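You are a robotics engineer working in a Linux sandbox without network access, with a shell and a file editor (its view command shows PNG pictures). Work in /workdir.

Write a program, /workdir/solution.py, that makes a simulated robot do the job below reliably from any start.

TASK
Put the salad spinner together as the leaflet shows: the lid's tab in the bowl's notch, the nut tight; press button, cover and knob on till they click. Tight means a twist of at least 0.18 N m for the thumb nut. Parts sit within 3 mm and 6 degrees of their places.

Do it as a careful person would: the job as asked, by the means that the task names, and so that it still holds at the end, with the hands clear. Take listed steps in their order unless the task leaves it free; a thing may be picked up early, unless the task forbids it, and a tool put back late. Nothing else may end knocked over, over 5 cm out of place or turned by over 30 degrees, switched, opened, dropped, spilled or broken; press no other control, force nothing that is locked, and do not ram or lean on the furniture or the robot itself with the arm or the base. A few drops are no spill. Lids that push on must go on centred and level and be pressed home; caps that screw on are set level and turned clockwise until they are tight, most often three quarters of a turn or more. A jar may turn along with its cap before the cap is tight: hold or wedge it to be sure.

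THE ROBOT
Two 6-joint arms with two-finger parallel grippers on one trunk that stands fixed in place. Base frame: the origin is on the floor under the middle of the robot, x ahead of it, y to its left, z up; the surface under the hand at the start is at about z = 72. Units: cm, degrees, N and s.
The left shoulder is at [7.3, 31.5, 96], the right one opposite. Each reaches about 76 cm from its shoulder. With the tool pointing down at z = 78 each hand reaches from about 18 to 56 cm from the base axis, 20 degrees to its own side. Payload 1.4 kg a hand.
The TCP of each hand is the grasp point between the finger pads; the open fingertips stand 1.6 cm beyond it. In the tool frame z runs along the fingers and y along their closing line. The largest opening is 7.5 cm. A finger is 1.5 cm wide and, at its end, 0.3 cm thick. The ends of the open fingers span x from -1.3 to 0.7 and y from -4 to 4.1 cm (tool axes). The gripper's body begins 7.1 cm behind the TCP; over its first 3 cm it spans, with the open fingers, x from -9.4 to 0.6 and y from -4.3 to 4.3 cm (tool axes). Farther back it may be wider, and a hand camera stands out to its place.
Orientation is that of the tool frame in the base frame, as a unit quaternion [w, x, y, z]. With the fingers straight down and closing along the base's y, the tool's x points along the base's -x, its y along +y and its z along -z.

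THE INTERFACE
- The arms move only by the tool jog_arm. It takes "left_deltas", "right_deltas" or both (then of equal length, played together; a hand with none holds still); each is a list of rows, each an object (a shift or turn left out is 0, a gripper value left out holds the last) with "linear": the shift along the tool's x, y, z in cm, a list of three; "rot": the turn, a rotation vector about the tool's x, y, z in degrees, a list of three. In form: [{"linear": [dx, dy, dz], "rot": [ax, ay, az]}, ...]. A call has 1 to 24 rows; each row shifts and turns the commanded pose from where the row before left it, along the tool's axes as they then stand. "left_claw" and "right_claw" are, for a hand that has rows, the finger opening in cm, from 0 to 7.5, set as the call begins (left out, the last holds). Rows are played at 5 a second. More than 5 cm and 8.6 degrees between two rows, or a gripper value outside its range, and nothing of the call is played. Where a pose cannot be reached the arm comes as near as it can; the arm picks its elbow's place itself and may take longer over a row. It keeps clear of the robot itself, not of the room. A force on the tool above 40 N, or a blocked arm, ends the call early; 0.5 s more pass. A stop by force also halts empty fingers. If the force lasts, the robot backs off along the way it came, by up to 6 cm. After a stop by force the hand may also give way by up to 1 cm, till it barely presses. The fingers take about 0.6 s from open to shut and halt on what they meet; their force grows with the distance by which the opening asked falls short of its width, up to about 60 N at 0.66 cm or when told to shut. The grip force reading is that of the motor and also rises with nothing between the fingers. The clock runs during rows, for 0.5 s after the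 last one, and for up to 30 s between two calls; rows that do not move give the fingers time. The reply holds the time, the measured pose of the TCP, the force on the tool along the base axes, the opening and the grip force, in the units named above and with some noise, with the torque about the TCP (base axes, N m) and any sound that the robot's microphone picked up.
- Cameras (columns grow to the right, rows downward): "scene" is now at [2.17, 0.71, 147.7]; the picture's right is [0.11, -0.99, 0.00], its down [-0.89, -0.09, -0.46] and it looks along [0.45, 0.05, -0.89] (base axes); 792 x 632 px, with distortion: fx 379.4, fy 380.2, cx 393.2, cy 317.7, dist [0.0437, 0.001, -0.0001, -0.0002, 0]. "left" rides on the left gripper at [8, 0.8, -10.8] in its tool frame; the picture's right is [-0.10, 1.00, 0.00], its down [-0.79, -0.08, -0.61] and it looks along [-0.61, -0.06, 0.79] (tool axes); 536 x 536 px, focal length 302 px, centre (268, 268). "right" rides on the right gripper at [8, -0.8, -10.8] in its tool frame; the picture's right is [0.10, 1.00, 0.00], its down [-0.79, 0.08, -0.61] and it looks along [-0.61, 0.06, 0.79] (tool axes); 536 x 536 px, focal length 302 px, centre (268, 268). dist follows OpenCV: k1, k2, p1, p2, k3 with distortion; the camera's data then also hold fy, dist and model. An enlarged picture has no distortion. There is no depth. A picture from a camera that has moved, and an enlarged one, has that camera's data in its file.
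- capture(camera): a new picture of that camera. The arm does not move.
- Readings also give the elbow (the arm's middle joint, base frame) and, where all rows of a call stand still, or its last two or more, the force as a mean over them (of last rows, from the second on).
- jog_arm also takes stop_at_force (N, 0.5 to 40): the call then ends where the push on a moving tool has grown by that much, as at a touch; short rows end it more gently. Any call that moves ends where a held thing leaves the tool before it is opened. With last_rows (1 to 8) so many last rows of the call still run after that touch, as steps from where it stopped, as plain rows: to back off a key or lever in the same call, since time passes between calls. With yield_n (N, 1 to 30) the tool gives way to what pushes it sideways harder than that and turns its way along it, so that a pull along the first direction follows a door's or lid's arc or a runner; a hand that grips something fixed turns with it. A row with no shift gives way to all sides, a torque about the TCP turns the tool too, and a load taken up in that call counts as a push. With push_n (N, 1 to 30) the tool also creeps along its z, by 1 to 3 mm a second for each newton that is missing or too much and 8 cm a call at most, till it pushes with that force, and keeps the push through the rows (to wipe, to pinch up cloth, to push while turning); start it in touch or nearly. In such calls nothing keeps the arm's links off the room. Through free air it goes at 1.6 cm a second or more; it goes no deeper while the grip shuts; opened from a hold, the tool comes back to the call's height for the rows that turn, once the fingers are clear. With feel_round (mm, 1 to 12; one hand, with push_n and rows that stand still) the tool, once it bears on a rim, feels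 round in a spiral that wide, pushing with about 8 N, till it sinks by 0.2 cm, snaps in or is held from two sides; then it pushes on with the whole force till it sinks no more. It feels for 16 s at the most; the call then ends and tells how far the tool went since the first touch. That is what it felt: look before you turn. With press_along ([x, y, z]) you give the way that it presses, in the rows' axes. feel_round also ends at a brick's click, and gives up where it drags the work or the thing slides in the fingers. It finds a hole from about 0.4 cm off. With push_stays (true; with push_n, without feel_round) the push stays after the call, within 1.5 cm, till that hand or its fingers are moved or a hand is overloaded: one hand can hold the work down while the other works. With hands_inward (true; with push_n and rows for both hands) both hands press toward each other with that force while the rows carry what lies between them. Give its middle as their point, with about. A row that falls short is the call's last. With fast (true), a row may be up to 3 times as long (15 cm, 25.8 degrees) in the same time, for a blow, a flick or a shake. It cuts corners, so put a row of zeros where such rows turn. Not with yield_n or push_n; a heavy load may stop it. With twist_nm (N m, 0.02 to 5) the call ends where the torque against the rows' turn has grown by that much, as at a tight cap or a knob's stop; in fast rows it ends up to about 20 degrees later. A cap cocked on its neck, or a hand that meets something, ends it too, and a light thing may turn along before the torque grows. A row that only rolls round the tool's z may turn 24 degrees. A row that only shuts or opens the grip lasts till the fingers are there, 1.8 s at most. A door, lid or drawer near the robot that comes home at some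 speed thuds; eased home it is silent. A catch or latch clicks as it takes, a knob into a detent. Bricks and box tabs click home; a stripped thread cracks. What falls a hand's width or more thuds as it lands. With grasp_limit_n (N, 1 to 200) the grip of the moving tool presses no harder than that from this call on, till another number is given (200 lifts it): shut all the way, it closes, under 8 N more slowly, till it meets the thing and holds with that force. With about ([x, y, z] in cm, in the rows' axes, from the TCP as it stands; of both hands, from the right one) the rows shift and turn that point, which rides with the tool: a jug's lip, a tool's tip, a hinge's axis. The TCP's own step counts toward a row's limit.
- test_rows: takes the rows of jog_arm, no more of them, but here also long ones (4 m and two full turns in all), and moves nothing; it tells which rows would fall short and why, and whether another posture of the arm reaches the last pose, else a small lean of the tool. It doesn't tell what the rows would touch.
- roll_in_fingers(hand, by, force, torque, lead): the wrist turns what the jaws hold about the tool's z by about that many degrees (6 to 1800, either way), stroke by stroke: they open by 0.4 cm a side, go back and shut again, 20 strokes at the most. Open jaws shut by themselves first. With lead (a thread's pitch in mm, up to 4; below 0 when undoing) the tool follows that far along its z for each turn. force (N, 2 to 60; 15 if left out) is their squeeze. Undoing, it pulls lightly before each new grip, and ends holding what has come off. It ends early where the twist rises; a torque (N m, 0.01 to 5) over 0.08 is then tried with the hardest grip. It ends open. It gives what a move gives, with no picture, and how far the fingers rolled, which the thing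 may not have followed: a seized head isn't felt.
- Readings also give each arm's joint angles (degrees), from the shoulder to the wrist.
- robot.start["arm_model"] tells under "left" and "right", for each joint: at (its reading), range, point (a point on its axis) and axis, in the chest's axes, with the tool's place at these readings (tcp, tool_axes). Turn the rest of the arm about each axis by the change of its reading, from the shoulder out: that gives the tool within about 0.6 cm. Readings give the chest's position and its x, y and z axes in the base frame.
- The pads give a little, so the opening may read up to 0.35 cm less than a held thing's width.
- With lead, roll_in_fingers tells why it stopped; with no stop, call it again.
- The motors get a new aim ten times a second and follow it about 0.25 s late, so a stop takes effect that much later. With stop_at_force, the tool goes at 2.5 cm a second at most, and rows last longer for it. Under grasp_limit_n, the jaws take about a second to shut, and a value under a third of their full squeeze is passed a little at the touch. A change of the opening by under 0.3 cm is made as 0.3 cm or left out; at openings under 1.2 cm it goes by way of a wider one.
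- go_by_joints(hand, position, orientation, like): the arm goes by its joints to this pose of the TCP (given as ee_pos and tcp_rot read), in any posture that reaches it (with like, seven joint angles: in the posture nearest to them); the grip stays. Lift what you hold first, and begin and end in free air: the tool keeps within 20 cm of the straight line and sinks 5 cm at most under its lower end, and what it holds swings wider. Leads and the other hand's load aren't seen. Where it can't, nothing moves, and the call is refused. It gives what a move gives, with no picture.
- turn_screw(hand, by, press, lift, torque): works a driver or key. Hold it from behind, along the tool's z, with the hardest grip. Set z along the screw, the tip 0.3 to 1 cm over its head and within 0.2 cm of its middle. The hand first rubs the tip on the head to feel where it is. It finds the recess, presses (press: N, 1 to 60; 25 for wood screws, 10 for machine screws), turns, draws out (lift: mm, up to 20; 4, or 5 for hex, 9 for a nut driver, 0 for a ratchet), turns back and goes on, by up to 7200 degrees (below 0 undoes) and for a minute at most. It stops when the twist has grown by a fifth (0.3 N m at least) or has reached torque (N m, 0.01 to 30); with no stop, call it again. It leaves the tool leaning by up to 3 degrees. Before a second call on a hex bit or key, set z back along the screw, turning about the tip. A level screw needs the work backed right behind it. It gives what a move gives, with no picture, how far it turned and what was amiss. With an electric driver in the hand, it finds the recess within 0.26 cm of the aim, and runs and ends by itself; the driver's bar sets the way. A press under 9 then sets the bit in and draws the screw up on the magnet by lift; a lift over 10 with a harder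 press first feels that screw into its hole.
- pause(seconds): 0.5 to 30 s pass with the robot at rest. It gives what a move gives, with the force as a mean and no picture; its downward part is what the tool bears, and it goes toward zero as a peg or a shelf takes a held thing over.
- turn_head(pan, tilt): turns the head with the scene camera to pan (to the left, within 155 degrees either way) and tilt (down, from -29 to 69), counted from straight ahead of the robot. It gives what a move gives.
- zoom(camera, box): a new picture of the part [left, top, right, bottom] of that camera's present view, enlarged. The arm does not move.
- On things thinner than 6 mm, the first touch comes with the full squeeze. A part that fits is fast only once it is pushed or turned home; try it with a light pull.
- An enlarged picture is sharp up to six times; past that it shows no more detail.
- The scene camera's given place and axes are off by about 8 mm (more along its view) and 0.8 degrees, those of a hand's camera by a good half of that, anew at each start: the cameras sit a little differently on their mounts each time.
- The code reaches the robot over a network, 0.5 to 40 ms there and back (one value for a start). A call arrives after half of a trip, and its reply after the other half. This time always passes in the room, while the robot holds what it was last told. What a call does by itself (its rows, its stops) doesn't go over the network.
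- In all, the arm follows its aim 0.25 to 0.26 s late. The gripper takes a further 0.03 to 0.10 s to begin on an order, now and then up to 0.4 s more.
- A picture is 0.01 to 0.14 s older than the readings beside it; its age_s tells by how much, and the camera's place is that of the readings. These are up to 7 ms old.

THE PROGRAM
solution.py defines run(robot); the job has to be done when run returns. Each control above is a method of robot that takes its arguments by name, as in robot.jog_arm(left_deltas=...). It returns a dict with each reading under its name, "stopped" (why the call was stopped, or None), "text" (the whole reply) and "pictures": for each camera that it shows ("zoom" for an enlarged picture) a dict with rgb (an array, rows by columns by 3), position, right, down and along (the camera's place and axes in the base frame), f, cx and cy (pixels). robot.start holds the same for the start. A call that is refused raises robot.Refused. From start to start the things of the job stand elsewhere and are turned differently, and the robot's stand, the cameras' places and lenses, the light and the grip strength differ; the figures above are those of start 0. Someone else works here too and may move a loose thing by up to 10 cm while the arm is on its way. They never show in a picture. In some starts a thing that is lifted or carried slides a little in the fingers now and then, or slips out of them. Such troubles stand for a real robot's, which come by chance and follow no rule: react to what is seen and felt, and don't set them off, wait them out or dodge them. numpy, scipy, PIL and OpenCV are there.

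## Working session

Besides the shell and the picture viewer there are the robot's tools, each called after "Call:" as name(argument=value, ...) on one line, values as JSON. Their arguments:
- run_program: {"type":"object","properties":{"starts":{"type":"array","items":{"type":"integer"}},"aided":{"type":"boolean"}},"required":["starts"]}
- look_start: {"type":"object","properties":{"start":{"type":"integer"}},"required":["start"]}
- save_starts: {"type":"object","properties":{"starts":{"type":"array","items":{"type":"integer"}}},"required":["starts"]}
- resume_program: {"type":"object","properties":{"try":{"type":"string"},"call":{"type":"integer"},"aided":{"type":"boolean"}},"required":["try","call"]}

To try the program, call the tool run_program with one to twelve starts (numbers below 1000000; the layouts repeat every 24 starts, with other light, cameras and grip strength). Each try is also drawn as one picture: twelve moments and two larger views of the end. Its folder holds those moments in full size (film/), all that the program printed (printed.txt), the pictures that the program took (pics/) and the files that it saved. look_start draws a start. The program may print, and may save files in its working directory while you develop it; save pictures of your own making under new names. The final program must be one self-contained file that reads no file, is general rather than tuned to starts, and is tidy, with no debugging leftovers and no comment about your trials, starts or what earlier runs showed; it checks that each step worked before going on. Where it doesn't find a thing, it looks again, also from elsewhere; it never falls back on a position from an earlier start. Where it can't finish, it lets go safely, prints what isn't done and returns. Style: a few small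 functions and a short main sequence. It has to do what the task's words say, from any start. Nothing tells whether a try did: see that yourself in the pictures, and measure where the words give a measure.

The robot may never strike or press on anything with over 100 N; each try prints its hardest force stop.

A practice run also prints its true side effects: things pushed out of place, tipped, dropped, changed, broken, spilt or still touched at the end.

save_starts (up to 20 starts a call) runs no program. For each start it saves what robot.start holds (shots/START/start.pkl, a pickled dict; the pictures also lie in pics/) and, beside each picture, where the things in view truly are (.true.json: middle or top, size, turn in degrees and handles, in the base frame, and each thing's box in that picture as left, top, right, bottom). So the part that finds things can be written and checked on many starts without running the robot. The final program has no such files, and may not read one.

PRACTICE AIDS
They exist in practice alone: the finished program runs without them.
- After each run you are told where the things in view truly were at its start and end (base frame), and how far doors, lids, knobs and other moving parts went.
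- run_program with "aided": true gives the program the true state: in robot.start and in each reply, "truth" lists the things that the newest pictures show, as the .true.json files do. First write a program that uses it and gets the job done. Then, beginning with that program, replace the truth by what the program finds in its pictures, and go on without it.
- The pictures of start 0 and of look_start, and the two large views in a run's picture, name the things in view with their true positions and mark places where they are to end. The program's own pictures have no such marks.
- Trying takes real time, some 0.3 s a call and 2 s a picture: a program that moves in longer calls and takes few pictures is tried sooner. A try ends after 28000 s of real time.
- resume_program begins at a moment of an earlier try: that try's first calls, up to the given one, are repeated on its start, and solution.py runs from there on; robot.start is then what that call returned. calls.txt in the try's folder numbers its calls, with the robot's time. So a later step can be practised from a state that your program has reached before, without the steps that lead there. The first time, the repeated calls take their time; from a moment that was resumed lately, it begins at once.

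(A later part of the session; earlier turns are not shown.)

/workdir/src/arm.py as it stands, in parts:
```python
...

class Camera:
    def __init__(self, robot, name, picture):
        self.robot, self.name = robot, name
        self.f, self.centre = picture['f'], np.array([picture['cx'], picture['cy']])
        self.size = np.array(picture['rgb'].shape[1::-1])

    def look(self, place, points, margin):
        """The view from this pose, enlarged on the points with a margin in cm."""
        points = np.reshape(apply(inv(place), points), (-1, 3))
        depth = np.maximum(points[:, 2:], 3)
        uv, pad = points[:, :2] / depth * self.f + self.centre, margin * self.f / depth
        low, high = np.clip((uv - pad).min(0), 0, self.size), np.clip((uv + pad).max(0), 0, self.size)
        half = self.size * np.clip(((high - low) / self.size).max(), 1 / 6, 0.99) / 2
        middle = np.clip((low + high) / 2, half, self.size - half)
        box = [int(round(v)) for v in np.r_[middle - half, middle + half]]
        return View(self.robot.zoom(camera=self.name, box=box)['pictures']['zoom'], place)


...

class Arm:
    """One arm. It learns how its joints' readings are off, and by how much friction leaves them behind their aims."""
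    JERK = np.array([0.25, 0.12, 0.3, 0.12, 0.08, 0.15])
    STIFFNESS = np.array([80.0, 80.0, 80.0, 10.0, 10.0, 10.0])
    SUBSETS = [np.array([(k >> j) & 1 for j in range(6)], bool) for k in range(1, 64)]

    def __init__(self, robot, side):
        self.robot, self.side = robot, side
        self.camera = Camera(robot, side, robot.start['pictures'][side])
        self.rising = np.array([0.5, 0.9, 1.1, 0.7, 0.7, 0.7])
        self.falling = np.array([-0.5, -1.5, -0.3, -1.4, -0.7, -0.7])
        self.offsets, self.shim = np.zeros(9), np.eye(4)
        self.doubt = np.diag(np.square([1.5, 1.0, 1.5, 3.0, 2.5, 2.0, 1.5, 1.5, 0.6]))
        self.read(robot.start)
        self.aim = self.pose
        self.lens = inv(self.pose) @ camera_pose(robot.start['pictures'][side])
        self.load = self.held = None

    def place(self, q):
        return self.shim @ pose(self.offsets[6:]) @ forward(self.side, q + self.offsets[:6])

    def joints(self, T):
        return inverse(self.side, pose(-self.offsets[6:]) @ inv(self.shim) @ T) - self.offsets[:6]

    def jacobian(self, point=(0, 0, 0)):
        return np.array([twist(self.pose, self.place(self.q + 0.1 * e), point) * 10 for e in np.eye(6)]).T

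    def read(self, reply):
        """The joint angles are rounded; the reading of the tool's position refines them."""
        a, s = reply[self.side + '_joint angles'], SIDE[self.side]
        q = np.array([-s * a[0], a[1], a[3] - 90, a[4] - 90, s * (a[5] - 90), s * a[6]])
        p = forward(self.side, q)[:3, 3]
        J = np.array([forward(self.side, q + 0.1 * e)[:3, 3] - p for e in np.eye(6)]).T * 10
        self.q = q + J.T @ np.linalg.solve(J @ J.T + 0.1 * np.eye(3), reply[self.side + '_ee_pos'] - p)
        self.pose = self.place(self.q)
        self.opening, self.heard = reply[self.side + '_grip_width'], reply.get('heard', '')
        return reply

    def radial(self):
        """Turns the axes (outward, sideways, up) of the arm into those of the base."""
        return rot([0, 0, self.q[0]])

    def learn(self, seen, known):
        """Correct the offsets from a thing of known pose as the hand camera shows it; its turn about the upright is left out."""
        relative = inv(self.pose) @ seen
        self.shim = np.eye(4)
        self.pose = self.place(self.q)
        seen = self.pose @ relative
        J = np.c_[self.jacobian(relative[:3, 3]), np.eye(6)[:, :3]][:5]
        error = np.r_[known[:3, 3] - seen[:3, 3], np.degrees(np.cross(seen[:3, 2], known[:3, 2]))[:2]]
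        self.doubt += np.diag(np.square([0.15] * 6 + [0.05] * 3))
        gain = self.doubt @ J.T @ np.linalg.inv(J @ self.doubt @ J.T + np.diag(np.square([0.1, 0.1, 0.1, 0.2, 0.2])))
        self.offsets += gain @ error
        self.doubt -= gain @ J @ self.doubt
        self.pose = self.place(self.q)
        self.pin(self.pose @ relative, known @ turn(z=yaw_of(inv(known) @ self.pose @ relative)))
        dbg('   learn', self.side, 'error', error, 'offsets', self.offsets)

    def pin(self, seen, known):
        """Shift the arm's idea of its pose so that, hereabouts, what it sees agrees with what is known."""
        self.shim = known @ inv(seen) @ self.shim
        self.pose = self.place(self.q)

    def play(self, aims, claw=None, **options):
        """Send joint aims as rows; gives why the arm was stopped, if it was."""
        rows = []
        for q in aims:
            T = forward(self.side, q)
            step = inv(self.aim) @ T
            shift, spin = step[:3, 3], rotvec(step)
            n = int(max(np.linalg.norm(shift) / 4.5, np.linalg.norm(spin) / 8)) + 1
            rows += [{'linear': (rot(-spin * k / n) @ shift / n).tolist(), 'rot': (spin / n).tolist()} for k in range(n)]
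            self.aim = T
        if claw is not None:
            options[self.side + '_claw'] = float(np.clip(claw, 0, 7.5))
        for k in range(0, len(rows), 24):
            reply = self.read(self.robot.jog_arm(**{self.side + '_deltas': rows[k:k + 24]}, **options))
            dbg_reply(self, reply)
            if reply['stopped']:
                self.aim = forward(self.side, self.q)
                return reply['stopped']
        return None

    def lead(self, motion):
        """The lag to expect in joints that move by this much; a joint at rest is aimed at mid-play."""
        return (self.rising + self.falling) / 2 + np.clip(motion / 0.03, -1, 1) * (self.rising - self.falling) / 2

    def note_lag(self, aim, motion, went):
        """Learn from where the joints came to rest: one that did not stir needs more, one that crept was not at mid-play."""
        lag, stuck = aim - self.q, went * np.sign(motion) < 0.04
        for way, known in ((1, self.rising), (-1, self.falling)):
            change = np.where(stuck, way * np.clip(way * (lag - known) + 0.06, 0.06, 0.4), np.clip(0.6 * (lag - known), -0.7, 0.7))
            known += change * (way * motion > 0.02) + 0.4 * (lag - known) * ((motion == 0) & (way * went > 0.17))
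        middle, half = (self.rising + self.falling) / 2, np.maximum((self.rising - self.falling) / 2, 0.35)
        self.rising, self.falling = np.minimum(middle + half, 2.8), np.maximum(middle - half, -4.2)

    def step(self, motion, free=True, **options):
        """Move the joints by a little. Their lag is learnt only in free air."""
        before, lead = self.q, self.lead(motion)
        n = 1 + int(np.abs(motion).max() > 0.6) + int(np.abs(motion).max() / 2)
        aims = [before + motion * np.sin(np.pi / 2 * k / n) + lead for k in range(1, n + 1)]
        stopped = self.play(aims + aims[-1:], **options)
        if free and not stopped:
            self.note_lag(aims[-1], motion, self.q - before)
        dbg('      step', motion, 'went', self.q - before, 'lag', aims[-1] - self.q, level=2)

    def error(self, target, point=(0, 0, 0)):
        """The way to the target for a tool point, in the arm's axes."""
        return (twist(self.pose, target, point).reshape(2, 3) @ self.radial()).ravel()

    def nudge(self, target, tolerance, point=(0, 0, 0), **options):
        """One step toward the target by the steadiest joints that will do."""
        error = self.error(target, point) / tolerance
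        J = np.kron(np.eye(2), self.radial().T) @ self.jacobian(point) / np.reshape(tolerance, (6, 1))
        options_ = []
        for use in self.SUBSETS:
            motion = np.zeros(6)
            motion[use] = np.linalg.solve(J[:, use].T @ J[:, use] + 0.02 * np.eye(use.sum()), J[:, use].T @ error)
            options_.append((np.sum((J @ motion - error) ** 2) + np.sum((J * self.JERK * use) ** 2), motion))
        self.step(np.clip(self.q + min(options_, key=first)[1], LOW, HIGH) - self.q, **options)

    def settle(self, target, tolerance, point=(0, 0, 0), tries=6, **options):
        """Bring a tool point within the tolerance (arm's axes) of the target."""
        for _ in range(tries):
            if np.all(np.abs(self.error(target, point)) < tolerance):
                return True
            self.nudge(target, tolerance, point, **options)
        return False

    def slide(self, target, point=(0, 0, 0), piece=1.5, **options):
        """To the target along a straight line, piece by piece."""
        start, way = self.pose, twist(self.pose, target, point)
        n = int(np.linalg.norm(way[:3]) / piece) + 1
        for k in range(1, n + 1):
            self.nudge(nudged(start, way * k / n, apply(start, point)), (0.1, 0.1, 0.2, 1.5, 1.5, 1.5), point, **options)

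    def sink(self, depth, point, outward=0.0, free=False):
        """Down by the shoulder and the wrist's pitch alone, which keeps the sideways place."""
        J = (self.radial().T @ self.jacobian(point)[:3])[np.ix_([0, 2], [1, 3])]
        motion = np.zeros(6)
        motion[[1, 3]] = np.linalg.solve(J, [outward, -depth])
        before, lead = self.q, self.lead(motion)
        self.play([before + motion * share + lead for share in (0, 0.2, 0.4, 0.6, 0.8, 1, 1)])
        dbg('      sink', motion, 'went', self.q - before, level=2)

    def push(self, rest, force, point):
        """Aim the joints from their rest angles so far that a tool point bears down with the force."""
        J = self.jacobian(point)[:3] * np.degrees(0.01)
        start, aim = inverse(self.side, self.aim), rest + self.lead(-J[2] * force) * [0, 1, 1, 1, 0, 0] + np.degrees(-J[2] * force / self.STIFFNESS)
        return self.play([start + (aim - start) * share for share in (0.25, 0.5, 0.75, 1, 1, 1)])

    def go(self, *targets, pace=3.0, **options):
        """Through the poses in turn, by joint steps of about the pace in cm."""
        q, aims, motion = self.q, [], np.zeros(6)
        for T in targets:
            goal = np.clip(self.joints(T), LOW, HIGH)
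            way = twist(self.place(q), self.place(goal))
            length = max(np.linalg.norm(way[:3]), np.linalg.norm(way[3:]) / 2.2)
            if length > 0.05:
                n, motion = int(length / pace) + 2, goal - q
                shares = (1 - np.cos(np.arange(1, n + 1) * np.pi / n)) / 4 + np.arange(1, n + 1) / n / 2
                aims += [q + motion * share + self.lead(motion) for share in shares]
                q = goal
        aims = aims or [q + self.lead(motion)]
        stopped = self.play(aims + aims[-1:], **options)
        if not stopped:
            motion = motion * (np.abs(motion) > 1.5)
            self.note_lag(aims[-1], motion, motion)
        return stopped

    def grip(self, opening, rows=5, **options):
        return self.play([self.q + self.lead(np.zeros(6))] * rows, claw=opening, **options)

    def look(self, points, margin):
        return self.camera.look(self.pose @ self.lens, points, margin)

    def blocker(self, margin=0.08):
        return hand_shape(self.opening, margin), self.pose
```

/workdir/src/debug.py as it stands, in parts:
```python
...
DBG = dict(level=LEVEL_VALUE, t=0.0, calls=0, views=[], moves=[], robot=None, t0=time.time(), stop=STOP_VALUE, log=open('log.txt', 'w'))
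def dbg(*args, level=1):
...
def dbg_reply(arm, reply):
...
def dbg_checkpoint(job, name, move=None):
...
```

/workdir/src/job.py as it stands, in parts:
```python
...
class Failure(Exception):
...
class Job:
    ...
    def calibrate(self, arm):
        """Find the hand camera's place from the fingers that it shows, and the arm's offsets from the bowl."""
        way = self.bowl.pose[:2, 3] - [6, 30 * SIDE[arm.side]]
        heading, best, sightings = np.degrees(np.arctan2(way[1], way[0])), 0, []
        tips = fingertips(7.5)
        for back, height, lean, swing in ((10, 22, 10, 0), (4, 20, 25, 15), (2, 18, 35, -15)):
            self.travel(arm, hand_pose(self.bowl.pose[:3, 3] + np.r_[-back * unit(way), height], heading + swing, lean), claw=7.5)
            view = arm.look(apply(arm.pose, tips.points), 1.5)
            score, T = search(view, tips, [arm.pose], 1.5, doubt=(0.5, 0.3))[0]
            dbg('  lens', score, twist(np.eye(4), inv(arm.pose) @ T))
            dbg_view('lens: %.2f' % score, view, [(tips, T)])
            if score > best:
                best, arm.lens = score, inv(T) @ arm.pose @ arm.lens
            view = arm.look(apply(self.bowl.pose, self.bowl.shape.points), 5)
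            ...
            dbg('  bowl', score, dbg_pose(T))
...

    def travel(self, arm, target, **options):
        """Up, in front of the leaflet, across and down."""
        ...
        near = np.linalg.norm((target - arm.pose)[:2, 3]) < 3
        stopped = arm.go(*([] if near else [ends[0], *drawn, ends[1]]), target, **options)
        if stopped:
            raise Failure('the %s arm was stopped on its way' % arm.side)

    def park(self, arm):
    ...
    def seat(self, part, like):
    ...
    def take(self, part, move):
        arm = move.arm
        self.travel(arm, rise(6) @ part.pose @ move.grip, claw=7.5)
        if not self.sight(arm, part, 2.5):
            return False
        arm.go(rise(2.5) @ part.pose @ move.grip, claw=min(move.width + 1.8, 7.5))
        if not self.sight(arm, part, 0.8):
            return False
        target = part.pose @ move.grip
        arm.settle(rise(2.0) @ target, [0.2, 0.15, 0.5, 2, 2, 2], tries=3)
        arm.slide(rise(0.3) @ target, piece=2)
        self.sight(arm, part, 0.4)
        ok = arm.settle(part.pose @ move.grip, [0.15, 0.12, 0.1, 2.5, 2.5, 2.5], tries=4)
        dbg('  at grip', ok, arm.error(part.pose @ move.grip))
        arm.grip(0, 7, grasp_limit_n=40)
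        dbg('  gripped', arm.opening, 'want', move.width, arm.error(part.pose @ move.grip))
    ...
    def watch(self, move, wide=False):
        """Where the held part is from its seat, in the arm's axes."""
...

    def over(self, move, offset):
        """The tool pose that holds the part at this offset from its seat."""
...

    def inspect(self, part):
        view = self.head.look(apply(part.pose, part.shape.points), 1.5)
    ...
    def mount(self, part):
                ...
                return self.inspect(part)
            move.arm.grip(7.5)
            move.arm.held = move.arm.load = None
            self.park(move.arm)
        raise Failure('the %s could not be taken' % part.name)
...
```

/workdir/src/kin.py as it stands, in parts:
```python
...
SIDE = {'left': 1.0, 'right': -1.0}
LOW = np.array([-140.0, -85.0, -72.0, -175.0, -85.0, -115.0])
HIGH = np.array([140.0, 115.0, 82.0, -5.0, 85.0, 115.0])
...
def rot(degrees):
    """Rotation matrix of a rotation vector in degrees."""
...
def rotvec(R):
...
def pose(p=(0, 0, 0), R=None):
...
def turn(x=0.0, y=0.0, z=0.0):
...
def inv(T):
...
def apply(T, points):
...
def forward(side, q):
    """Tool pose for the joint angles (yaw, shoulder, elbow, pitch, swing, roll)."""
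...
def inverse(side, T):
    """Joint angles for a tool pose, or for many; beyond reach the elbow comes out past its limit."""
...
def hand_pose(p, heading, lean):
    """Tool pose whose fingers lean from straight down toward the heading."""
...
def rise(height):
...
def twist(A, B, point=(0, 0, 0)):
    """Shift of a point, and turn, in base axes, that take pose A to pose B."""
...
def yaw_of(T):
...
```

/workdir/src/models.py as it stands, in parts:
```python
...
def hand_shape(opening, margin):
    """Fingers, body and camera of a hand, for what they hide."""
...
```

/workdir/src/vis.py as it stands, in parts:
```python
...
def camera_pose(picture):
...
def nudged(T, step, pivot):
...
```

```bash
cd /workdir
cat > src/exp_put.py <<'E'
def jump(arm, aim):
    T = forward(arm.side, aim)
    x, y, z, w = Rotation.from_matrix(T[:3, :3]).as_quat()
    r = arm.read(arm.robot.go_by_joints(hand=arm.side, position=T[:3, 3].tolist(), orientation=[w, x, y, z]))
    arm.aim = T
    dbg_reply(arm, r)


def experiment(job):
    arm = job.arms[0]
    q0 = np.array([-22, 52, -43, -30, -40, -61.])
    job.travel(arm, arm.place(q0))
    arm.rising, arm.falling = np.array([.5, 1.2, .8, .8, .9, .7]), np.array([-.5, -2.4, -.8, -1.3, -.9, -.7])
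    rng = np.random.default_rng(1)
    errs = []
    jump(arm, arm.q + arm.lead(np.zeros(6)))
    for k in range(20):
        motion = rng.uniform(0.3, 1.0, 6) * rng.choice([-1, 0, 1], 6) * [0, 1, 0, 1, 1, 1]
        before = arm.q
        aim = before + motion + arm.lead(motion)
        jump(arm, aim)
        errs.append(arm.q - before - motion)
        dbg(k, motion, 'err', errs[-1], 'lag', aim - arm.q)
    print(np.sqrt(np.mean(np.square(errs), 0)), np.abs(errs).max(0))
    job.park(arm)
    data = []
    for arm in job.arms:
        s = SIDE[arm.side]
        for p, heading, lean in (((32, 30, 84), 0, 0), ((40, 25, 84), -10, 15), ((48, 40, 84), 40, 25), ((55, 25, 88), -10, 30), ((62, 35, 86), 10, 50), ((55, 10, 90), -60, 40)):
            T = hand_pose(np.multiply(p, (1, s, 1)), heading * s, lean)
            job.travel(arm, T)
            q0 = arm.joints(T)
            jump(arm, q0)
            for use in ([1, 1, 0, 0, 1, 0], [0, 0, 1, 0, 0, 1], [0, 0, 0, 1, 0, 0]):
                for k, way in ((-3, 0), (1, 1), (1.7, 1), (2.4, 1), (-2.2, -1), (-2.9, -1), (-3.6, -1)):
                    aim = q0 + k * np.array(use)
                    arm.play([aim] * 2)
                    data.append((arm.side, q0, way * np.array(use), aim - arm.q))
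        job.park(arm)
    pickle.dump(data, open('lags.pkl', 'wb'))
E
python build.py resume=013/survey exp=exp_put
```

```text
resume try 013_start1 call 49
```

Call:
resume_program(try="013_start1", call=49)

```text
start 1: the program ran to its end; ended at 379 s after 302 calls; force stops 0; side effects: none; picture: runs/026_start1/film.png
truly, at the start (base frame, cm): spinner basket middle [55.0, -19.8, 76.5], turned -90.0 degrees; drive plate middle [61.4, -40.7, 75.2], turned 12.0 degrees; spinner lid middle [56.0, 27.3, 76.0], turned -91.0 degrees; bearing bush middle [40.0, 21.3, 73.5], turned 5.0 degrees; small gear middle [39.4, 28.9, 73.6], turned 3.0 degrees; large gear middle [37.4, 36.5, 74.6], turned 102.0 degrees; crank arm middle [38.7, -26.1, 74.1], turned 97.0 degrees; brake button middle [40.1, 47.1, 74.0], turned 83.0 degrees; gear cover middle [35.4, -2.0, 73.6], turned -58.0 degrees; thumb nut middle [36.6, -39.2, 73.5], turned 119.0 degrees; left drying board middle [51.8, 32.4, 72.4], turned -91.0 degrees; spinner bowl middle [55.0, 3.0, 76.9], turned -90.0 degrees; right drying board middle [50.6, -29.8, 72.4], turned -90.0 degrees
truly, at the end (base frame, cm): spinner basket middle [55.0, -19.8, 76.5], turned -90.0 degrees; drive plate middle [61.4, -40.7, 75.2], turned 12.0 degrees; spinner lid middle [50.5, 31.5, 76.0], turned -91.0 degrees; bearing bush middle [40.0, 21.3, 73.5], turned 5.0 degrees; small gear middle [39.4, 28.9, 73.6], turned 3.0 degrees; large gear middle [37.4, 36.5, 74.6], turned 102.0 degrees; crank arm middle [38.7, -26.1, 74.1], turned 97.0 degrees; brake button middle [40.1, 47.1, 74.0], turned 83.0 degrees; gear cover middle [35.4, -2.0, 73.6], turned -58.0 degrees; thumb nut middle [36.6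, -39.2, 73.5], turned 119.0 degrees; crank knob middle [63.6, 40.4, 74.0], turned -69.0 degrees
[0.04 0.38 0.06 0.34 0.23 0.1 ] [0.11 0.83 0.17 0.92 0.55 0.21]
real time 107 s, cpu 3 s, calls 351
```

```bash
cd /workdir && cat runs/026*/printed.txt; python - <<'E'
from dev import *
D=pickle.load(open('runs/026_start1/lags.pkl','rb'))
for i in range(0,len(D),21):
    B=D[i:i+21]; q=B[0][1]; W=np.array([b[2] for b in B]); L=np.array([b[3] for b in B])
    print(B[0][0][0],q.round(),' '.join('[%.1f %.1f]'%(L[W[:,j]>0,j].mean(),L[W[:,j]<0,j].mean()) for j in range(6)))
E
```

```text
[0.04 0.38 0.06 0.34 0.23 0.1 ] [0.11 0.83 0.17 0.92 0.55 0.21]
real time 107 s, cpu 3 s, calls 351
l [ -1.  17.  28. -45.   1.  -1.] [0.4 -0.7] [0.6 -1.8] [0.9 -1.2] [1.0 -1.1] [0.8 -0.7] [0.8 -0.9]
l [ -9.  20.  22. -57.   0.  -3.] [0.4 -0.3] [1.0 -1.5] [0.5 -1.0] [1.1 -0.9] [0.8 -0.8] [0.8 -0.6]
l [ 11.  31.   8. -61.  13.  25.] [0.2 -0.2] [1.4 -1.5] [0.8 -1.3] [1.2 -1.1] [1.0 -0.8] [0.9 -0.6]
l [ -6.  36.  -8. -58.  -1.  -5.] [0.3 -0.6] [0.9 -1.8] [0.9 -1.0] [1.1 -1.0] [0.7 -0.6] [1.0 -0.7]
l [  4.  40.   0. -90.   6.   3.] [0.2 -0.4] [1.4 -1.9] [1.0 -1.2] [1.5 -1.3] [0.7 -0.6] [0.7 -0.7]
l [-17.  41. -19. -54. -25. -37.] [0.2 -0.2] [1.4 -2.1] [0.7 -1.4] [1.4 -1.5] [0.8 -1.1] [0.7 -0.9]
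r [ -1.  17.  28. -45.   2.  -2.] [0.3 -0.1] [1.0 -1.5] [0.5 -0.9] [0.9 -1.0] [0.9 -0.9] [0.9 -0.7]
r [  8.  20.  22. -58.   2.  -1.] [0.5 -0.2] [1.0 -1.2] [1.2 -1.1] [0.8 -1.0] [0.9 -1.0] [0.9 -0.9]
r [-12.  31.   8. -61. -10. -29.] [0.2 -0.1] [1.0 -1.7] [1.2 -1.0] [1.0 -1.3] [0.7 -1.1] [1.1 -0.5]
r [  5.  36.  -8. -58.   4.   2.] [0.2 -0.1] [1.6 -1.7] [0.5 -0.9] [1.1 -1.1] [0.9 -0.9] [0.7 -0.9]
r [ -5.  40.   1. -90.  -3.  -6.] [0.3 -0.1] [1.4 -1.7] [1.0 -1.4] [1.1 -1.1] [0.8 -1.0] [0.8 -1.0]
r [ 16.  41. -18. -54.  28.  34.] [0.1 -0.3] [1.6 -2.0] [0.4 -1.3] [0.8 -1.1] [1.2 -0.7] [0.8 -0.6]
```

```bash
cd /workdir && head -20 runs/026*/log.txt | cut -c1-150; sed -n 52,56p runs/026*/calls.txt; python - <<'E'
from dev import *
D=pickle.load(open('runs/026_start1/lags.pkl','rb'))
W=np.array([b[2] for b in D]); L=np.array([b[3] for b in D])
for j in range(6):
    for s in (1,-1):
        x=L[W[:,j]==s,j].reshape(-1,3); print(j,s,x.mean(0),x.std(0))
E
```

```text
  53   62 0 [-0.    0.97 -0.    0.    0.    0.  ] err [ 0.08 -0.83  0.17 -0.06  0.   -0.01] lag [-0.08  2.03 -0.17 -0.19 -0.    0.01]
  54   63 1 [-0.    0.    0.   -0.53  0.    0.  ] err [-0.03 -0.02  0.15 -0.2  -0.01  0.01] lag [ 0.03 -0.58 -0.15 -1.1   0.01 -0.01]
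  55   64 2 [ 0.    0.48 -0.    0.5  -0.64  0.  ] err [-0.02 -0.2  -0.14  0.07  0.36 -0.01] lag [ 0.02  1.4   0.14  0.73 -1.26  0.01]
  56   65 3 [0.   0.41 0.   0.   0.38 0.74] err [ 0.02 -0.28  0.03  0.11 -0.07 -0.04] lag [-0.02  1.48 -0.03 -0.36  0.97  0.74]
  57   65 4 [-0.    0.    0.   -0.34  0.    0.9 ] err [ 0.03 -0.15  0.07 -0.37  0.07 -0.1 ] lag [-0.03 -0.45 -0.07 -0.93 -0.07  0.8 ]
  58   66 5 [ 0.    0.66  0.   -0.4   0.    0.78] err [-0.05 -0.56  0.02 -0.37  0.01 -0.08] lag [ 0.05  1.76 -0.02 -0.93 -0.01  0.78]
  59   67 6 [ 0.   -0.36  0.   -0.9   0.91  0.  ] err [ 0.01  0.17  0.    0.4  -0.01 -0.  ] lag [-0.01 -2.57 -0.   -1.7   0.91  0.  ]
  60   68 7 [ 0.    0.88  0.   -0.45 -0.75  0.  ] err [-0.02 -0.77 -0.02 -0.68  0.55  0.09] lag [ 0.02  1.97  0.02 -0.62 -1.45 -0.09]
  61   68 8 [ 0.    0.6   0.    0.32 -0.77  0.  ] err [ 0.   -0.29  0.   -0.22  0.17 -0.  ] lag [-0.    1.49 -0.    1.02 -1.07  0.  ]
  62   69 9 [ 0.   -0.84 -0.    0.    0.34 -0.88] err [-0.    0.19  0.02 -0.04  0.05  0.19] lag [ 0.   -2.59 -0.02 -0.21  0.85 -0.89]
  63   70 10 [ 0.   -0.43  0.    0.    0.48  0.  ] err [ 0.01  0.06 -0.03 -0.05  0.03 -0.11] lag [-0.01 -2.46  0.03 -0.2   0.87  0.11]
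  64   71 11 [-0.    0.    0.    0.    0.74 -0.87] err [ 0.01 -0.02  0.    0.01 -0.14  0.17] lag [-0.01 -0.58 -0.   -0.26  1.04 -0.87]
  65   72 12 [-0.    0.47  0.   -0.35 -0.48  0.  ] err [-0.05 -0.36  0.02 -0.03  0.47 -0.1 ] lag [ 0.05  1.56 -0.02 -1.27 -1.37  0.1 ]
  66   72 13 [ 0.  0. -0.  0.  0.  0.] err [ 0.11 -0.06 -0.   -0.13  0.01 -0.01] lag [-0.11 -0.54  0.   -0.12 -0.01  0.01]
  67   73 14 [-0.    0.44  0.    0.52 -0.52  0.7 ] err [-0.05 -0.37 -0.01 -0.42  0.43 -0.1 ] lag [ 0.05  1.57  0.01  1.22 -1.33  0.8 ]
  68   74 15 [-0.    0.    0.   -0.78 -0.65 -0.35] err [-0.01 -0.06  0.    0.52  0.23 -0.04] lag [ 0.01 -0.54 -0.   -1.82 -1.13 -0.66]
  69   74 16 [-0.    0.85  0.    0.    0.67 -0.4 ] err [-0.01 -0.78  0.02 -0.92 -0.06  0.1 ] lag [ 0.01  1.98 -0.02  0.67  0.96 -0.8 ]
  70   75 17 [-0.    0.39  0.    0.    0.57  0.46] err [ 0.   -0.21 -0.01 -0.    0.02  0.04] lag [-0.    1.41  0.01 -0.25  0.88  0.66]
  71   76 18 [ 0.   -0.79 -0.    0.52  0.58  0.96] err [ 0.07  0.24  0.01 -0.14 -0.18 -0.16] lag [-0.07 -2.64 -0.01  0.94  1.08  0.86]
  72   77 19 [-0.    0.    0.    0.57  0.65 -0.31] err [ 0.02 -0.08 -0.03 -0.05 -0.16  0.21] lag [-0.02 -0.52  0.03  0.85  1.06 -0.91]
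52 61.5 s go_by_joints
53 62.3 s go_by_joints
54 63.1 s go_by_joints
55 63.8 s go_by_joints
56 64.6 s go_by_joints
0 1 [0.11 0.36 0.34] [0.18 0.11 0.15]
0 -1 [-0.09 -0.41 -0.3 ] [0.27 0.21 0.15]
1 1 [1.18 1.18 1.19] [0.38 0.32 0.25]
1 -1 [-1.54 -1.74 -1.78] [0.22 0.34 0.26]
2 1 [0.77 0.83 0.81] [0.38 0.29 0.29]
2 -1 [-1.11 -1.16 -1.17] [0.28 0.28 0.24]
3 1 [1.12 1.08 1.04] [0.21 0.2  0.28]
3 -1 [-1.18 -1.12 -1.06] [0.21 0.23 0.3 ]
4 1 [0.86 0.86 0.8 ] [0.17 0.15 0.19]
4 -1 [-0.83 -0.84 -0.88] [0.23 0.19 0.15]
5 1 [0.86 0.82 0.86] [0.13 0.12 0.16]
5 -1 [-0.88 -0.7  -0.69] [0.24 0.15 0.17]
```

```bash
cd /workdir
cp -r src src_ctx3 && python - <<'E'
s=open('src/arm.py').read()
head=s[:s.index('class Arm:')]
body='''class Arm:
    """One arm. It learns how its joints' readings are off, and by how much friction leaves them behind their aims."""
    JERK = np.array([0.25, 0.15, 0.3, 0.15, 0.12, 0.12])
    STIFFNESS = np.array([80.0, 80.0, 80.0, 10.0, 10.0, 10.0])
    SUBSETS = [np.array([(k >> j) & 1 for j in range(6)], bool) for k in range(1, 64)]

    def __init__(self, robot, side):
        self.robot, self.side = robot, side
        self.camera = Camera(robot, side, robot.start['pictures'][side])
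        self.offsets, self.shim, self.learnt = np.zeros(9), np.eye(4), np.zeros((2, 6))
        self.doubt = np.diag(np.square([1.5, 1.0, 1.5, 3.0, 2.5, 2.0, 1.5, 1.5, 0.6]))
        self.read(robot.start)
        self.aim = self.pose
        self.lens = inv(self.pose) @ camera_pose(robot.start['pictures'][side])
        self.load = self.held = None

    # ------------------------------------------------------------ where it is

    def place(self, q):
        return self.shim @ pose(self.offsets[6:]) @ forward(self.side, q + self.offsets[:6])

    def joints(self, T):
        return inverse(self.side, pose(-self.offsets[6:]) @ inv(self.shim) @ T) - self.offsets[:6]

    def radial(self):
        """Turns the arm's axes (outward, sideways, up) into those of the base."""
        return rot([0, 0, self.q[0]])

    def jacobian(self, point=(0, 0, 0), q=None):
        """Shift of a tool point, and turn, per degree of each joint, in the arm's axes."""
        q = self.q if q is None else q
        slopes = np.array([twist(self.place(q), self.place(q + 0.1 * e), point) * 10 for e in np.eye(6)])
        return (slopes.reshape(6, 2, 3) @ rot([0, 0, q[0]])).reshape(6, 6).T

    def error(self, target, point=(0, 0, 0)):
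        """The way to the target for a tool point, in the arm's axes."""
        return (twist(self.pose, target, point).reshape(2, 3) @ self.radial()).ravel()

    def read(self, reply):
        """The joint angles are rounded; the reading of the tool's position refines them."""
        a, s = reply[self.side + '_joint angles'], SIDE[self.side]
        q = np.array([-s * a[0], a[1], a[3] - 90, a[4] - 90, s * (a[5] - 90), s * a[6]])
        p = forward(self.side, q)[:3, 3]
        J = np.array([forward(self.side, q + 0.1 * e)[:3, 3] - p for e in np.eye(6)]).T * 10
        self.q = q + J.T @ np.linalg.solve(J @ J.T + 0.1 * np.eye(3), reply[self.side + '_ee_pos'] - p)
        self.pose = self.place(self.q)
        self.opening, self.heard = reply[self.side + '_grip_width'], reply.get('heard', '')

    def learn(self, seen, known):
        """Correct the offsets from a thing of known pose as the hand camera shows it; its turn about the upright is left out."""
        relative = inv(self.pose) @ seen
        self.shim = np.eye(4)
        self.pose = self.place(self.q)
        seen = self.pose @ relative
        J = np.c_[np.kron(np.eye(2), self.radial()) @ self.jacobian(relative[:3, 3]), np.eye(6)[:, :3]][:5]
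        error = np.r_[known[:3, 3] - seen[:3, 3], np.degrees(np.cross(seen[:3, 2], known[:3, 2]))[:2]]
        self.doubt += np.diag(np.square([0.15] * 6 + [0.05] * 3))
        gain = self.doubt @ J.T @ np.linalg.inv(J @ self.doubt @ J.T + np.diag(np.square([0.1, 0.1, 0.1, 0.2, 0.2])))
        self.offsets += gain @ error
        self.doubt -= gain @ J @ self.doubt
        self.pose = self.place(self.q)
        self.pin(self.pose @ relative, known @ turn(z=yaw_of(inv(known) @ self.pose @ relative)))
        dbg('   learn', self.side, 'error', error, 'offsets', self.offsets)

    def pin(self, seen, known):
        """Shift the arm's idea of its pose so that, hereabouts, what it sees agrees with what is known."""
        self.shim = known @ inv(seen) @ self.shim
        self.pose = self.place(self.q)

    def look(self, points, margin):
        return self.camera.look(self.pose @ self.lens, points, margin)

    def blocker(self, margin=0.08):
        return hand_shape(self.opening, margin), self.pose

    # ------------------------------------------------------------ orders to the motors

    def finish(self, reply):
        self.read(reply)
        dbg_reply(self, reply)
        if reply['stopped']:
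            self.aim = forward(self.side, self.q)
            raise Mishap('the %s arm %s' % (self.side, reply['stopped']))

    def send(self, q):
        """Aim the joints at these angles in one hop."""
        q, s = np.clip(q, LOW, HIGH), SIDE[self.side]
        T = forward(self.side, q)
        reply = self.robot.go_by_joints(hand=self.side, position=T[:3, 3].tolist(),
                                        orientation=np.roll(Rotation.from_matrix(T[:3, :3]).as_quat(), 1).tolist(),
                                        like=np.array([-s * q[0], q[1], 0, q[2] + 90, q[3] + 90, s * q[4] + 90, s * q[5]]).tolist())
        self.aim = T
        self.finish(reply)

    def play(self, aims):
        """Pass smoothly through the joint aims."""
        rows = []
        for q in aims:
            T = forward(self.side, q)
            step = inv(self.aim) @ T
            shift, spin = step[:3, 3], rotvec(step)
            n = int(max(np.linalg.norm(shift) / 4.5, np.linalg.norm(spin) / 8)) + 1
            rows += [{'linear': (rot(-spin * k / n) @ shift / n).tolist(), 'rot': (spin / n).tolist()} for k in range(n)]
            self.aim = T
        for k in range(0, len(rows), 24):
            self.finish(self.robot.jog_arm(**{self.side + '_deltas': rows[k:k + 24]}))

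    def grip(self, opening, force=40):
        orders = {self.side + '_deltas': [{'linear': [0, 0, 0]}] * (4 if opening else 7), self.side + '_claw': float(min(opening, 7.5))}
        self.finish(self.robot.jog_arm(grasp_limit_n=force, **orders))

    # ------------------------------------------------------------ moving against friction

    def lags(self, q=None):
        """How far rising and falling joints stay behind their aims."""
        shoulder = max((self.q if q is None else q)[1], 0)
        return self.learnt + [[0.3, 0.55 + 0.02 * shoulder, 0.85, 1.1, 0.9, 0.8], [-0.3, -0.95 - 0.027 * shoulder, -1.15, -1.15, -0.9, -0.8]]

    def lead(self, motion, q=None):
        """The lag to expect in joints that move by this much; a joint at rest is aimed at mid-play."""
        rising, falling = self.lags(q)
        return (rising + falling) / 2 + np.clip(motion / 0.03, -1, 1) * (rising - falling) / 2

    def note_lag(self, aim, motion, went):
        """Learn from where the joints came to rest: one that did not stir needs more."""
        stuck = went * np.sign(motion) < 0.04
        for way, known, learnt in zip((1, -1), self.lags(), self.learnt):
            excess = aim - self.q - known
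            learnt += np.where(stuck, way * np.clip(way * excess + 0.06, 0.06, 0.3), np.clip(0.5 * excess, -0.6, 0.6)) * (way * motion > 0.02)
        self.learnt = np.clip(self.learnt, -1.5, 1.5)

    def relax(self):
        self.send(self.q + self.lead(np.zeros(6)))

    def step(self, motion, free=True):
        """Move the joints by a little. Their lag is learnt only in free air."""
        before, aim = self.q, self.q + motion + self.lead(motion)
        self.send(aim)
        if free:
            self.note_lag(aim, motion, self.q - before)
        dbg('      step', motion, 'went', self.q - before, 'lag', aim - self.q, level=2)

    def nudge(self, target, tolerance, point=(0, 0, 0), free=True):
        """One step toward the target by the steadiest joints that will do."""
        error, J = self.error(target, point) / tolerance, self.jacobian(point) / np.reshape(tolerance, (6, 1))
        choices = []
        for use in self.SUBSETS:
            motion = np.zeros(6)
            motion[use] = np.linalg.solve(J[:, use].T @ J[:, use] + 0.02 * np.eye(use.sum()), J[:, use].T @ error)
            choices.append((np.sum((J @ motion - error) ** 2) + np.sum((J * self.JERK * use) ** 2), motion))
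        self.step(min(choices, key=first)[1], free)

    def settle(self, target, tolerance, point=(0, 0, 0), tries=6):
        """Bring a tool point within the tolerance (arm's axes) of the target."""
        for _ in range(tries):
            if np.any(np.abs(self.error(target, point)) > tolerance):
                self.nudge(target, tolerance, point)

    def slide(self, target, point=(0, 0, 0), free=True):
        """To the target along a straight line, piece by piece."""
        start, way = self.pose, twist(self.pose, target, point)
        n = int(np.linalg.norm(way[:3]) / 1.5) + 1
        for k in range(1, n + 1):
            self.nudge(nudged(start, way * k / n, apply(start, point)), (0.1, 0.1, 0.2, 1.5, 1.5, 1.5), point, free)

    def lifted(self, q, point, height, outward=0.0):
        """The joint angles that raise a tool point by the shoulder and the wrist's pitch alone."""
        goal = apply(self.place(q), point) + rot([0, 0, q[0]]) @ [outward, 0, height]
        for _ in range(3):
            way = (goal - apply(self.place(q), point)) @ rot([0, 0, q[0]])
            q = q + np.eye(6)[:, [1, 3]] @ np.linalg.solve(self.jacobian(point, q)[np.ix_([0, 2], [1, 3])], way[[0, 2]])
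        return q

    def peck(self, gap, depth, point, sweep=True):
        """Down by the shoulder alone, whose arc is sure. If held up past the gap, sweep outward."""
        start, aim = apply(self.pose, point)[2], self.q + self.lead(np.eye(6)[1])
        rising, falling = self.lags()
        aim[1] += 0.5 * gap
        for _ in range(7):
            aim[1] += 0.3
            self.send(aim)
            sunk = start - apply(self.pose, point)[2]
            dbg('      peck', sunk, 'lag', aim - self.q, level=2)
            if sunk > depth:
                break
            if sweep and sunk > gap - 0.15 and aim[1] - self.q[1] > rising[1] + 0.45:
                aim[3] = min(aim[3], self.q[3] + falling[3]) - 0.25

    def push(self, rest, force, point):
        """Aim the joints from their rest angles so far that a tool point bears down with the force."""
        levers = -self.jacobian(point)[2] * np.degrees(0.01)
        self.send(rest + self.lead(levers * force * [0, 1, 1, 1, 0, 0]) + np.degrees(levers * force / self.STIFFNESS))

    def go(self, *targets):
        """Through the poses in turn, by joint steps of some 3 cm."""
        q, aims, motion = self.q, [], np.zeros(6)
        for T in targets:
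            goal = np.clip(self.joints(T), LOW, HIGH)
            way = twist(self.place(q), self.place(goal))
            length = max(np.linalg.norm(way[:3]), np.linalg.norm(way[3:]) / 2.2)
            if length > 0.05:
                n, motion = int(length / 3) + 2, goal - q
                shares = (1 - np.cos(np.arange(1, n + 1) * np.pi / n)) / 4 + np.arange(1, n + 1) / n / 2
                aims += [q + motion * share + self.lead(motion, q + motion * share) for share in shares]
                q = goal
        if aims:
            self.play(aims[:-1])
            self.send(aims[-1])
            self.learnt = self.learnt * 0.5
            motion = motion * (np.abs(motion) > 1.5)
            self.note_lag(aims[-1], motion, motion)
'''
head=head.replace('''class Camera:''','''class Mishap(Exception):
    """A step went wrong and may be tried again."""


class Camera:''')
open('src/arm.py','w').write(head+body)

s=open('src/job.py').read()
s=s.replace('''def travel(self, arm, target, **options):''','''def travel(self, arm, target):''')
s=s.replace('''        stopped = arm.go(*([] if near else [ends[0], *drawn, ends[1]]), target, **options)
        if stopped:
            raise Failure('the %s arm was stopped on its way' % arm.side)
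''','''        arm.go(*([] if near else [ends[0], *drawn, ends[1]]), target)
''')
s=s.replace(", heading + swing, lean), claw=7.5)",", heading + swing, lean))")
s=s.replace('''        self.travel(arm, rise(6) @ part.pose @ move.grip, claw=7.5)
''','''        arm.grip(7.5)
        self.travel(arm, rise(6) @ part.pose @ move.grip)
''').replace('''        arm.go(rise(2.5) @ part.pose @ move.grip, claw=min(move.width + 1.8, 7.5))
''','''        arm.grip(move.width + 1.8)
        arm.go(rise(2.5) @ part.pose @ move.grip)
''').replace("arm.slide(rise(0.3) @ target, piece=2)","arm.slide(rise(0.3) @ target)").replace("ok = arm.settle(","arm.settle(").replace("'  at grip', ok,","'  at grip',").replace("arm.grip(0, 7, grasp_limit_n=40)","arm.relax()\n        arm.grip(0)")
a,b=s.index('    def over(self'),s.index('    def inspect(self')
s=s[:a]+'''    def over(self, move, height, outward=0.0, aside=0.0):
        """The tool pose that holds the part over its seat, with the elbow as it will be at the seat."""
        arm = move.arm
        q = np.clip(arm.joints(move.goal @ inv(arm.held)), STEADY, HIGH)
        T = arm.place(arm.lifted(q, arm.held[:3, 3], height))
        return pose(move.goal[:3, 3] + rot([0, 0, q[0]]) @ [outward, aside, height] - apply(T, arm.held[:3, 3])) @ T

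    def align(self, move, height, tolerance, aside):
        """Hold the part a little over the height, so that the shoulder's arc brings it down just inward of its place."""
        arm, point = move.arm, move.arm.held[:3, 3]
        limits = np.array([max(tolerance, 0.08), tolerance, max(tolerance, 0.2), *[1.2 if arm.load.shape.radius > 4 else 2.5] * 2, 1.2 if arm.load.period else 8])
        arm.slide(self.over(move, height + 0.55), point)
        slope = np.divide(*arm.jacobian(point)[[0, 2], 1])
        for _ in range(9):
            self.watch(move)
            target = self.over(move, height + 0.35, 0.35 * slope - 0.07, aside)
            miss = arm.error(target, point)
            miss[0] -= slope * miss[2]
            dbg('  align', -miss)
            if np.all(np.abs(miss) < 1.3 * limits):
                break
            arm.nudge(target, limits, point)
        return 0.35 - miss[2]

    def enter(self, move, height, tolerance):
        """Sink the part past the height where it meets its mate."""
        arm = move.arm
        for aside in (0, 0, 1, -1, 2, -2, 0, 1, -1):
            gap = self.align(move, height, tolerance, 0.04 * aside)
            arm.peck(gap, gap + min(0.45, height - arm.load.drop), arm.held[:3, 3])
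            after = self.watch(move)
            dbg('  PECK', arm.load.name, height, 'to', after)
            if after[2] < max(height - 0.2, arm.load.drop + 0.15) and np.linalg.norm(after[:2]) < tolerance + 0.3:
                return True
        return False

    def put(self, part, move):
        arm = move.arm
        self.travel(arm, self.over(move, part.gates[0][0] + 1.5))
        self.watch(move, wide=True)
        for height, tolerance in part.gates:
            if not self.enter(move, height, tolerance):
                raise Failure('the %s would not go on' % part.name)
        point = arm.held[:3, 3]
        for _ in range(4):
            height = -arm.error(self.over(move, 0), point)[2]
            if height > part.drop + 0.1:
                arm.step(arm.lifted(arm.q, point, max(part.drop - 0.1 - height, -1)) - arm.q, free=False)
        dbg('  down', self.watch(move))
        dbg_checkpoint(self, 'down ' + part.name, move)
        if part.name in ('button', 'cover', 'knob'):
            self.press(move)
        arm.relax()
        arm.grip(arm.opening + (0.4 if part.name == 'basket' else 1.0))
        arm.held = arm.load = None
        part.pose, part.placed = move.goal, True
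        arm.slide(arm.place(arm.lifted(arm.q, (0, 0, 0), 2.5)), free=False)
        self.park(arm)

    def press(self, move):
        arm, rest = move.arm, move.arm.q
        for force in (3, 6, 9, 12, 15, 18, 22, 26):
            arm.push(rest, force, arm.held[:3, 3])
            dbg('  press', force, DBG['moves'][-1]['ft_force'], DBG['moves'][-1]['moment'], 'dq', arm.q - rest, self.watch(move))
            if 'snap' in arm.heard:
                break
        arm.push(rest, 2, arm.held[:3, 3])

'''+s[b:]
open('src/job.py','w').write(s)
s=open('src/kin.py').read()
s=s.replace("FLIP =","STEADY = np.array([-140.0, -85.0, -50.0, -175.0, -85.0, -115.0])\nFLIP =",1)
open('src/kin.py','w').write(s)
E
cat > src/exp_put.py <<'E'
def experiment(job):
    move = job.move; arm = move.arm; part = arm.load
    job.travel(arm, job.over(move, part.gates[0][0] + 1.5))
    job.watch(move, wide=True)
    rng = np.random.default_rng(0)
    for k in range(12):
        c = DBG['calls']
        ok = job.enter(move, *part.gates[0])
        print(ok, DBG['calls'] - c, end=' ')
        arm.slide(job.over(move, part.gates[0][0] + 1.0), arm.held[:3, 3], free=False)
        arm.go(nudged(arm.pose, rng.normal(0, 1, 6) * [.3, .3, .1, 1, 1, 1], arm.pose[:3, 3]))
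E
python build.py resume=017/held_small_gear exp=exp_put level=2
```

```text
resume try 017_start1 call 287
```

Call:
resume_program(try="017_start1", call=287)

```text
start 1: the program ran to its end; ended at 484 s after 240 calls; force stops 0; side effects: sp pinion is still touched; picture: runs/027_start1/film.png
truly, at the start (base frame, cm): spinner basket middle [55.0, -19.8, 76.5], turned -90.0 degrees; drive plate middle [61.4, -40.7, 75.2], turned 12.0 degrees; spinner lid middle [56.0, 27.3, 76.0], turned -91.0 degrees; bearing bush middle [40.0, 21.3, 73.5], turned 5.0 degrees; small gear middle [39.4, 28.9, 73.6], turned 3.0 degrees; large gear middle [37.4, 36.5, 74.6], turned 102.0 degrees; crank arm middle [38.7, -26.1, 74.1], turned 97.0 degrees; brake button middle [40.1, 47.1, 74.0], turned 83.0 degrees; gear cover middle [35.4, -2.0, 73.6], turned -58.0 degrees; thumb nut middle [36.6, -39.2, 73.5], turned 119.0 degrees; left drying board middle [51.8, 32.4, 72.4], turned -91.0 degrees; spinner bowl middle [55.0, 3.0, 76.9], turned -90.0 degrees; right drying board middle [50.6, -29.8, 72.4], turned -90.0 degrees
truly, at the end (base frame, cm): spinner basket middle [55.0, 2.9, 76.6], turned -54.0 degrees; drive plate middle [55.1, 2.8, 82.2], turned 56.0 degrees; spinner lid middle [54.8, 2.9, 84.4], turned -90.0 degrees; bearing bush middle [55.1, 2.8, 82.3], turned -33.0 degrees; small gear middle [55.2, 3.0, 86.1], turned -46.0 degrees; large gear middle [37.4, 36.5, 74.6], turned 102.0 degrees; crank arm middle [38.7, -26.1, 74.1], turned 97.0 degrees; gear cover middle [35.4, -2.0, 73.6], turned -58.0 degrees; thumb nut middle [36.6, -39.2, 73.5], turned 119.0 degrees; crank knob middle [63.6, 40.3, 74.0], turned -68.0 degrees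; spinner bowl middle [54.9, 2.9, 76.9], turned -89.0 degrees; salad spinner leaflet middle [84.4, 7.7, 85.3], turned -91.0 degrees; left drying board middle [51.8, 32.4, 72.4], turned -91.0 degrees; right drying board middle [50.6, -29.8, 72.4], turned -90.0 degrees
True 12 True 8 True 13 True 21 True 14 True 20 True 27 True 15 True 17 True 18 True 20 True 14 real time 164 s, cpu 26 s, calls 527
```

```bash
cd /workdir && grep -E 'PECK|REPLY' runs/027*/log.txt | cut -c1-150; head -60 runs/027*/log.txt | grep -v '   held\|   lid' | cut -c1-170
```

```text
 302  342   PECK small gear 1.55 to [-0.16 -0.03  0.97 -0.04  0.15  0.9 ]
 314  349   PECK small gear 1.55 to [-0.21 -0.02  0.94  0.34 -0.11 -0.12]
 331  360   PECK small gear 1.55 to [-0.12 -0.04  1.14 -1.17 -0.87  0.27]
 355  374   PECK small gear 1.55 to [-0.08  0.03  1.19 -0.14 -5.01  1.48]
 372  385   PECK small gear 1.55 to [ 0.11  0.03  1.23  0.35 -2.76  0.93]
 395  400   PECK small gear 1.55 to [ 0.22  0.02  1.24  0.76 -3.8  -0.38]
 425  418   PECK small gear 1.55 to [ 0.26  0.02  1.26  1.59 -4.11 -1.01]
 443  430   PECK small gear 1.55 to [ 0.28  0.02  1.26  3.26 -2.92  0.01]
 463  442   PECK small gear 1.55 to [-0.07  0.03  1.3   2.19 -0.59 -0.19]
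 484  455   PECK small gear 1.55 to [ 0.24 -0.    1.26  0.28 -1.02  0.44]
 507  470   PECK small gear 1.55 to [ 0.27  0.    1.25  0.01 -2.39  1.4 ]
 524  481   PECK small gear 1.55 to [ 0.26  0.01  1.25  0.54 -2.07  0.25]
 291  336       step [ 0.    0.74  0.   -1.27 -0.94 -0.54] went [ 0.09  0.93 -0.03 -1.6  -1.1  -0.5 ] lag [-0.09  1.34  0.02 -1.42 -0.74 -0.84]
 292  336   mate 0.44 [-0.   -0.01  0.    0.   -0.   -1.83]
 292  336   align [ 0.09 -0.01  0.08 -0.8   0.1   1.58]
 293  337       step [ 0.    0.    0.    0.25  0.   -0.19] went [ 0.01 -0.03  0.02  0.18 -0.1  -0.2 ] lag [-0.01 -0.4  -0.02  1.17  0.14 -0.81]
 294  337   mate 0.49 [ 0.   -0.    0.    0.   -0.   -0.59]
 294  337   align [ 0.02 -0.06  0.02 -0.86  0.28  1.89]
 295  338       step [ 0.    0.    0.    0.    0.   -0.84] went [-0.02 -0.01 -0.01 -0.01 -0.01 -1.  ] lag [ 0.02 -0.42  0.   -0.22  0.05 -0.66]
 296  338   mate 0.44 [-0.   -0.   -0.    0.   -0.   -0.64]
 296  338   align [ 0.04  0.02  0.01 -0.44  0.23  1.62]
 297  339       step [ 0.    0.    0.    0.   -0.46 -1.52] went [ 0.06  0.01 -0.01 -0.01 -0.61 -1.4 ] lag [-0.06 -0.44 -0.   -0.21 -0.66 -0.86]
 298  339   mate 0.50 [-0.01 -0.   -0.    0.   -0.   -0.83]
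 298  339   align [ 0.05 -0.02  0.02 -0.19  0.18  0.98]
 299  340       peck 0.32 lag [ 0.04  1.59  0.   -0.24  0.06  0.21]
 300  341       peck 0.52 lag [ 0.04  1.69 -0.01 -0.25  0.06  0.2 ]
 301  342       peck 1.03 lag [ 0.03  1.47 -0.03 -0.26  0.06  0.21]
 302  342   mate 0.24 [ 0.    0.   -0.   -0.   -0.   -0.06]
 302  342   PECK small gear 1.55 to [-0.16 -0.03  0.97 -0.04  0.15  0.9 ]
 303  343       step [ 0.   -0.87  0.    0.23  0.   -0.27] went [ 0.02 -0.75  0.07  0.09 -0.02 -0.49] lag [-0.02 -2.45 -0.07  1.28  0.1  -0.58]
 304  344       step [ 0.   -1.02  0.    0.28  0.    0.  ] went [ 0.   -0.74 -0.04  0.93  0.    0.  ] lag [-0.   -2.59  0.03  0.48  0.08  0.  ]
 307  346       step [ 0.    0.28  0.   -0.63  0.   -0.46] went [ 0.02  0.27 -0.09 -0.48 -0.09 -0.5 ] lag [-0.02  1.49  0.01 -1.52  0.13 -0.76]
 308  346   mate 0.41 [-0.01 -0.   -0.    0.   -0.   -0.27]
 308  346   align [-0.07  0.15  0.26  0.48 -0.21  0.78]
 309  347       step [ 0.    0.2   0.    0.   -0.6  -0.59] went [ 0.07  0.13  0.   -0.11 -0.71 -0.8 ] lag [-0.07  1.56 -0.08 -0.05 -0.72 -0.57]
 310  347   mate 0.36 [-0.   -0.   -0.   -0.    0.   -0.44]
 310  347   align [-0.01  0.02  0.16  0.34 -0.25  0.24]
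 311  348       peck 0.58 lag [-0.05  1.48 -0.09 -0.17  0.15  0.07]
 312  349       peck 0.60 lag [-0.02  1.75 -0.1  -0.17  0.16  0.06]
 313  349       peck 1.14 lag [-0.02  1.49 -0.09 -0.18  0.06  0.06]
 314  349   mate 0.24 [-0.01 -0.   -0.    0.   -0.    0.35]
 314  349   PECK small gear 1.55 to [-0.21 -0.02  0.94  0.34 -0.11 -0.12]
 315  351       step [ 0.   -0.88  0.    0.19  0.    0.  ] went [ 0.09 -0.49  0.04  0.14 -0.1   0.  ] lag [-0.09 -2.72 -0.12  1.17  0.17  0.06]
 316  351       step [ 0.   -1.21  0.    0.    0.    0.41] went [-0.08 -1.33 -0.01  0.3   0.11  0.3 ] lag [ 0.08 -2.19 -0.07 -0.47 -0.04  0.92]
 319  354       step [ 0.    0.36  0.    0.22 -1.07  0.  ] went [-0.08  0.22 -0.01 -0.12 -1.09  0.1 ] lag [ 0.08  1.65 -0.15  1.45 -0.81 -0.07]
 320  354   mate 0.39 [-0.01 -0.01  0.    0.   -0.   -0.47]
 320  354   align [ 0.1  -0.11  0.39 -1.44 -1.39 -0.04]
 321  355       step [ 0.    0.36  0.    0.28  0.   -1.27] went [-0.02  0.47  0.02  0.84 -0.11 -1.  ] lag [ 0.02  1.48 -0.19  0.85  0.15 -1.01]
 322  355   mate 0.44 [-0.    0.   -0.    0.   -0.    0.01]
 322  355   align [-0.21 -0.09 -0.2  -1.08 -0.19 -0.93]
```

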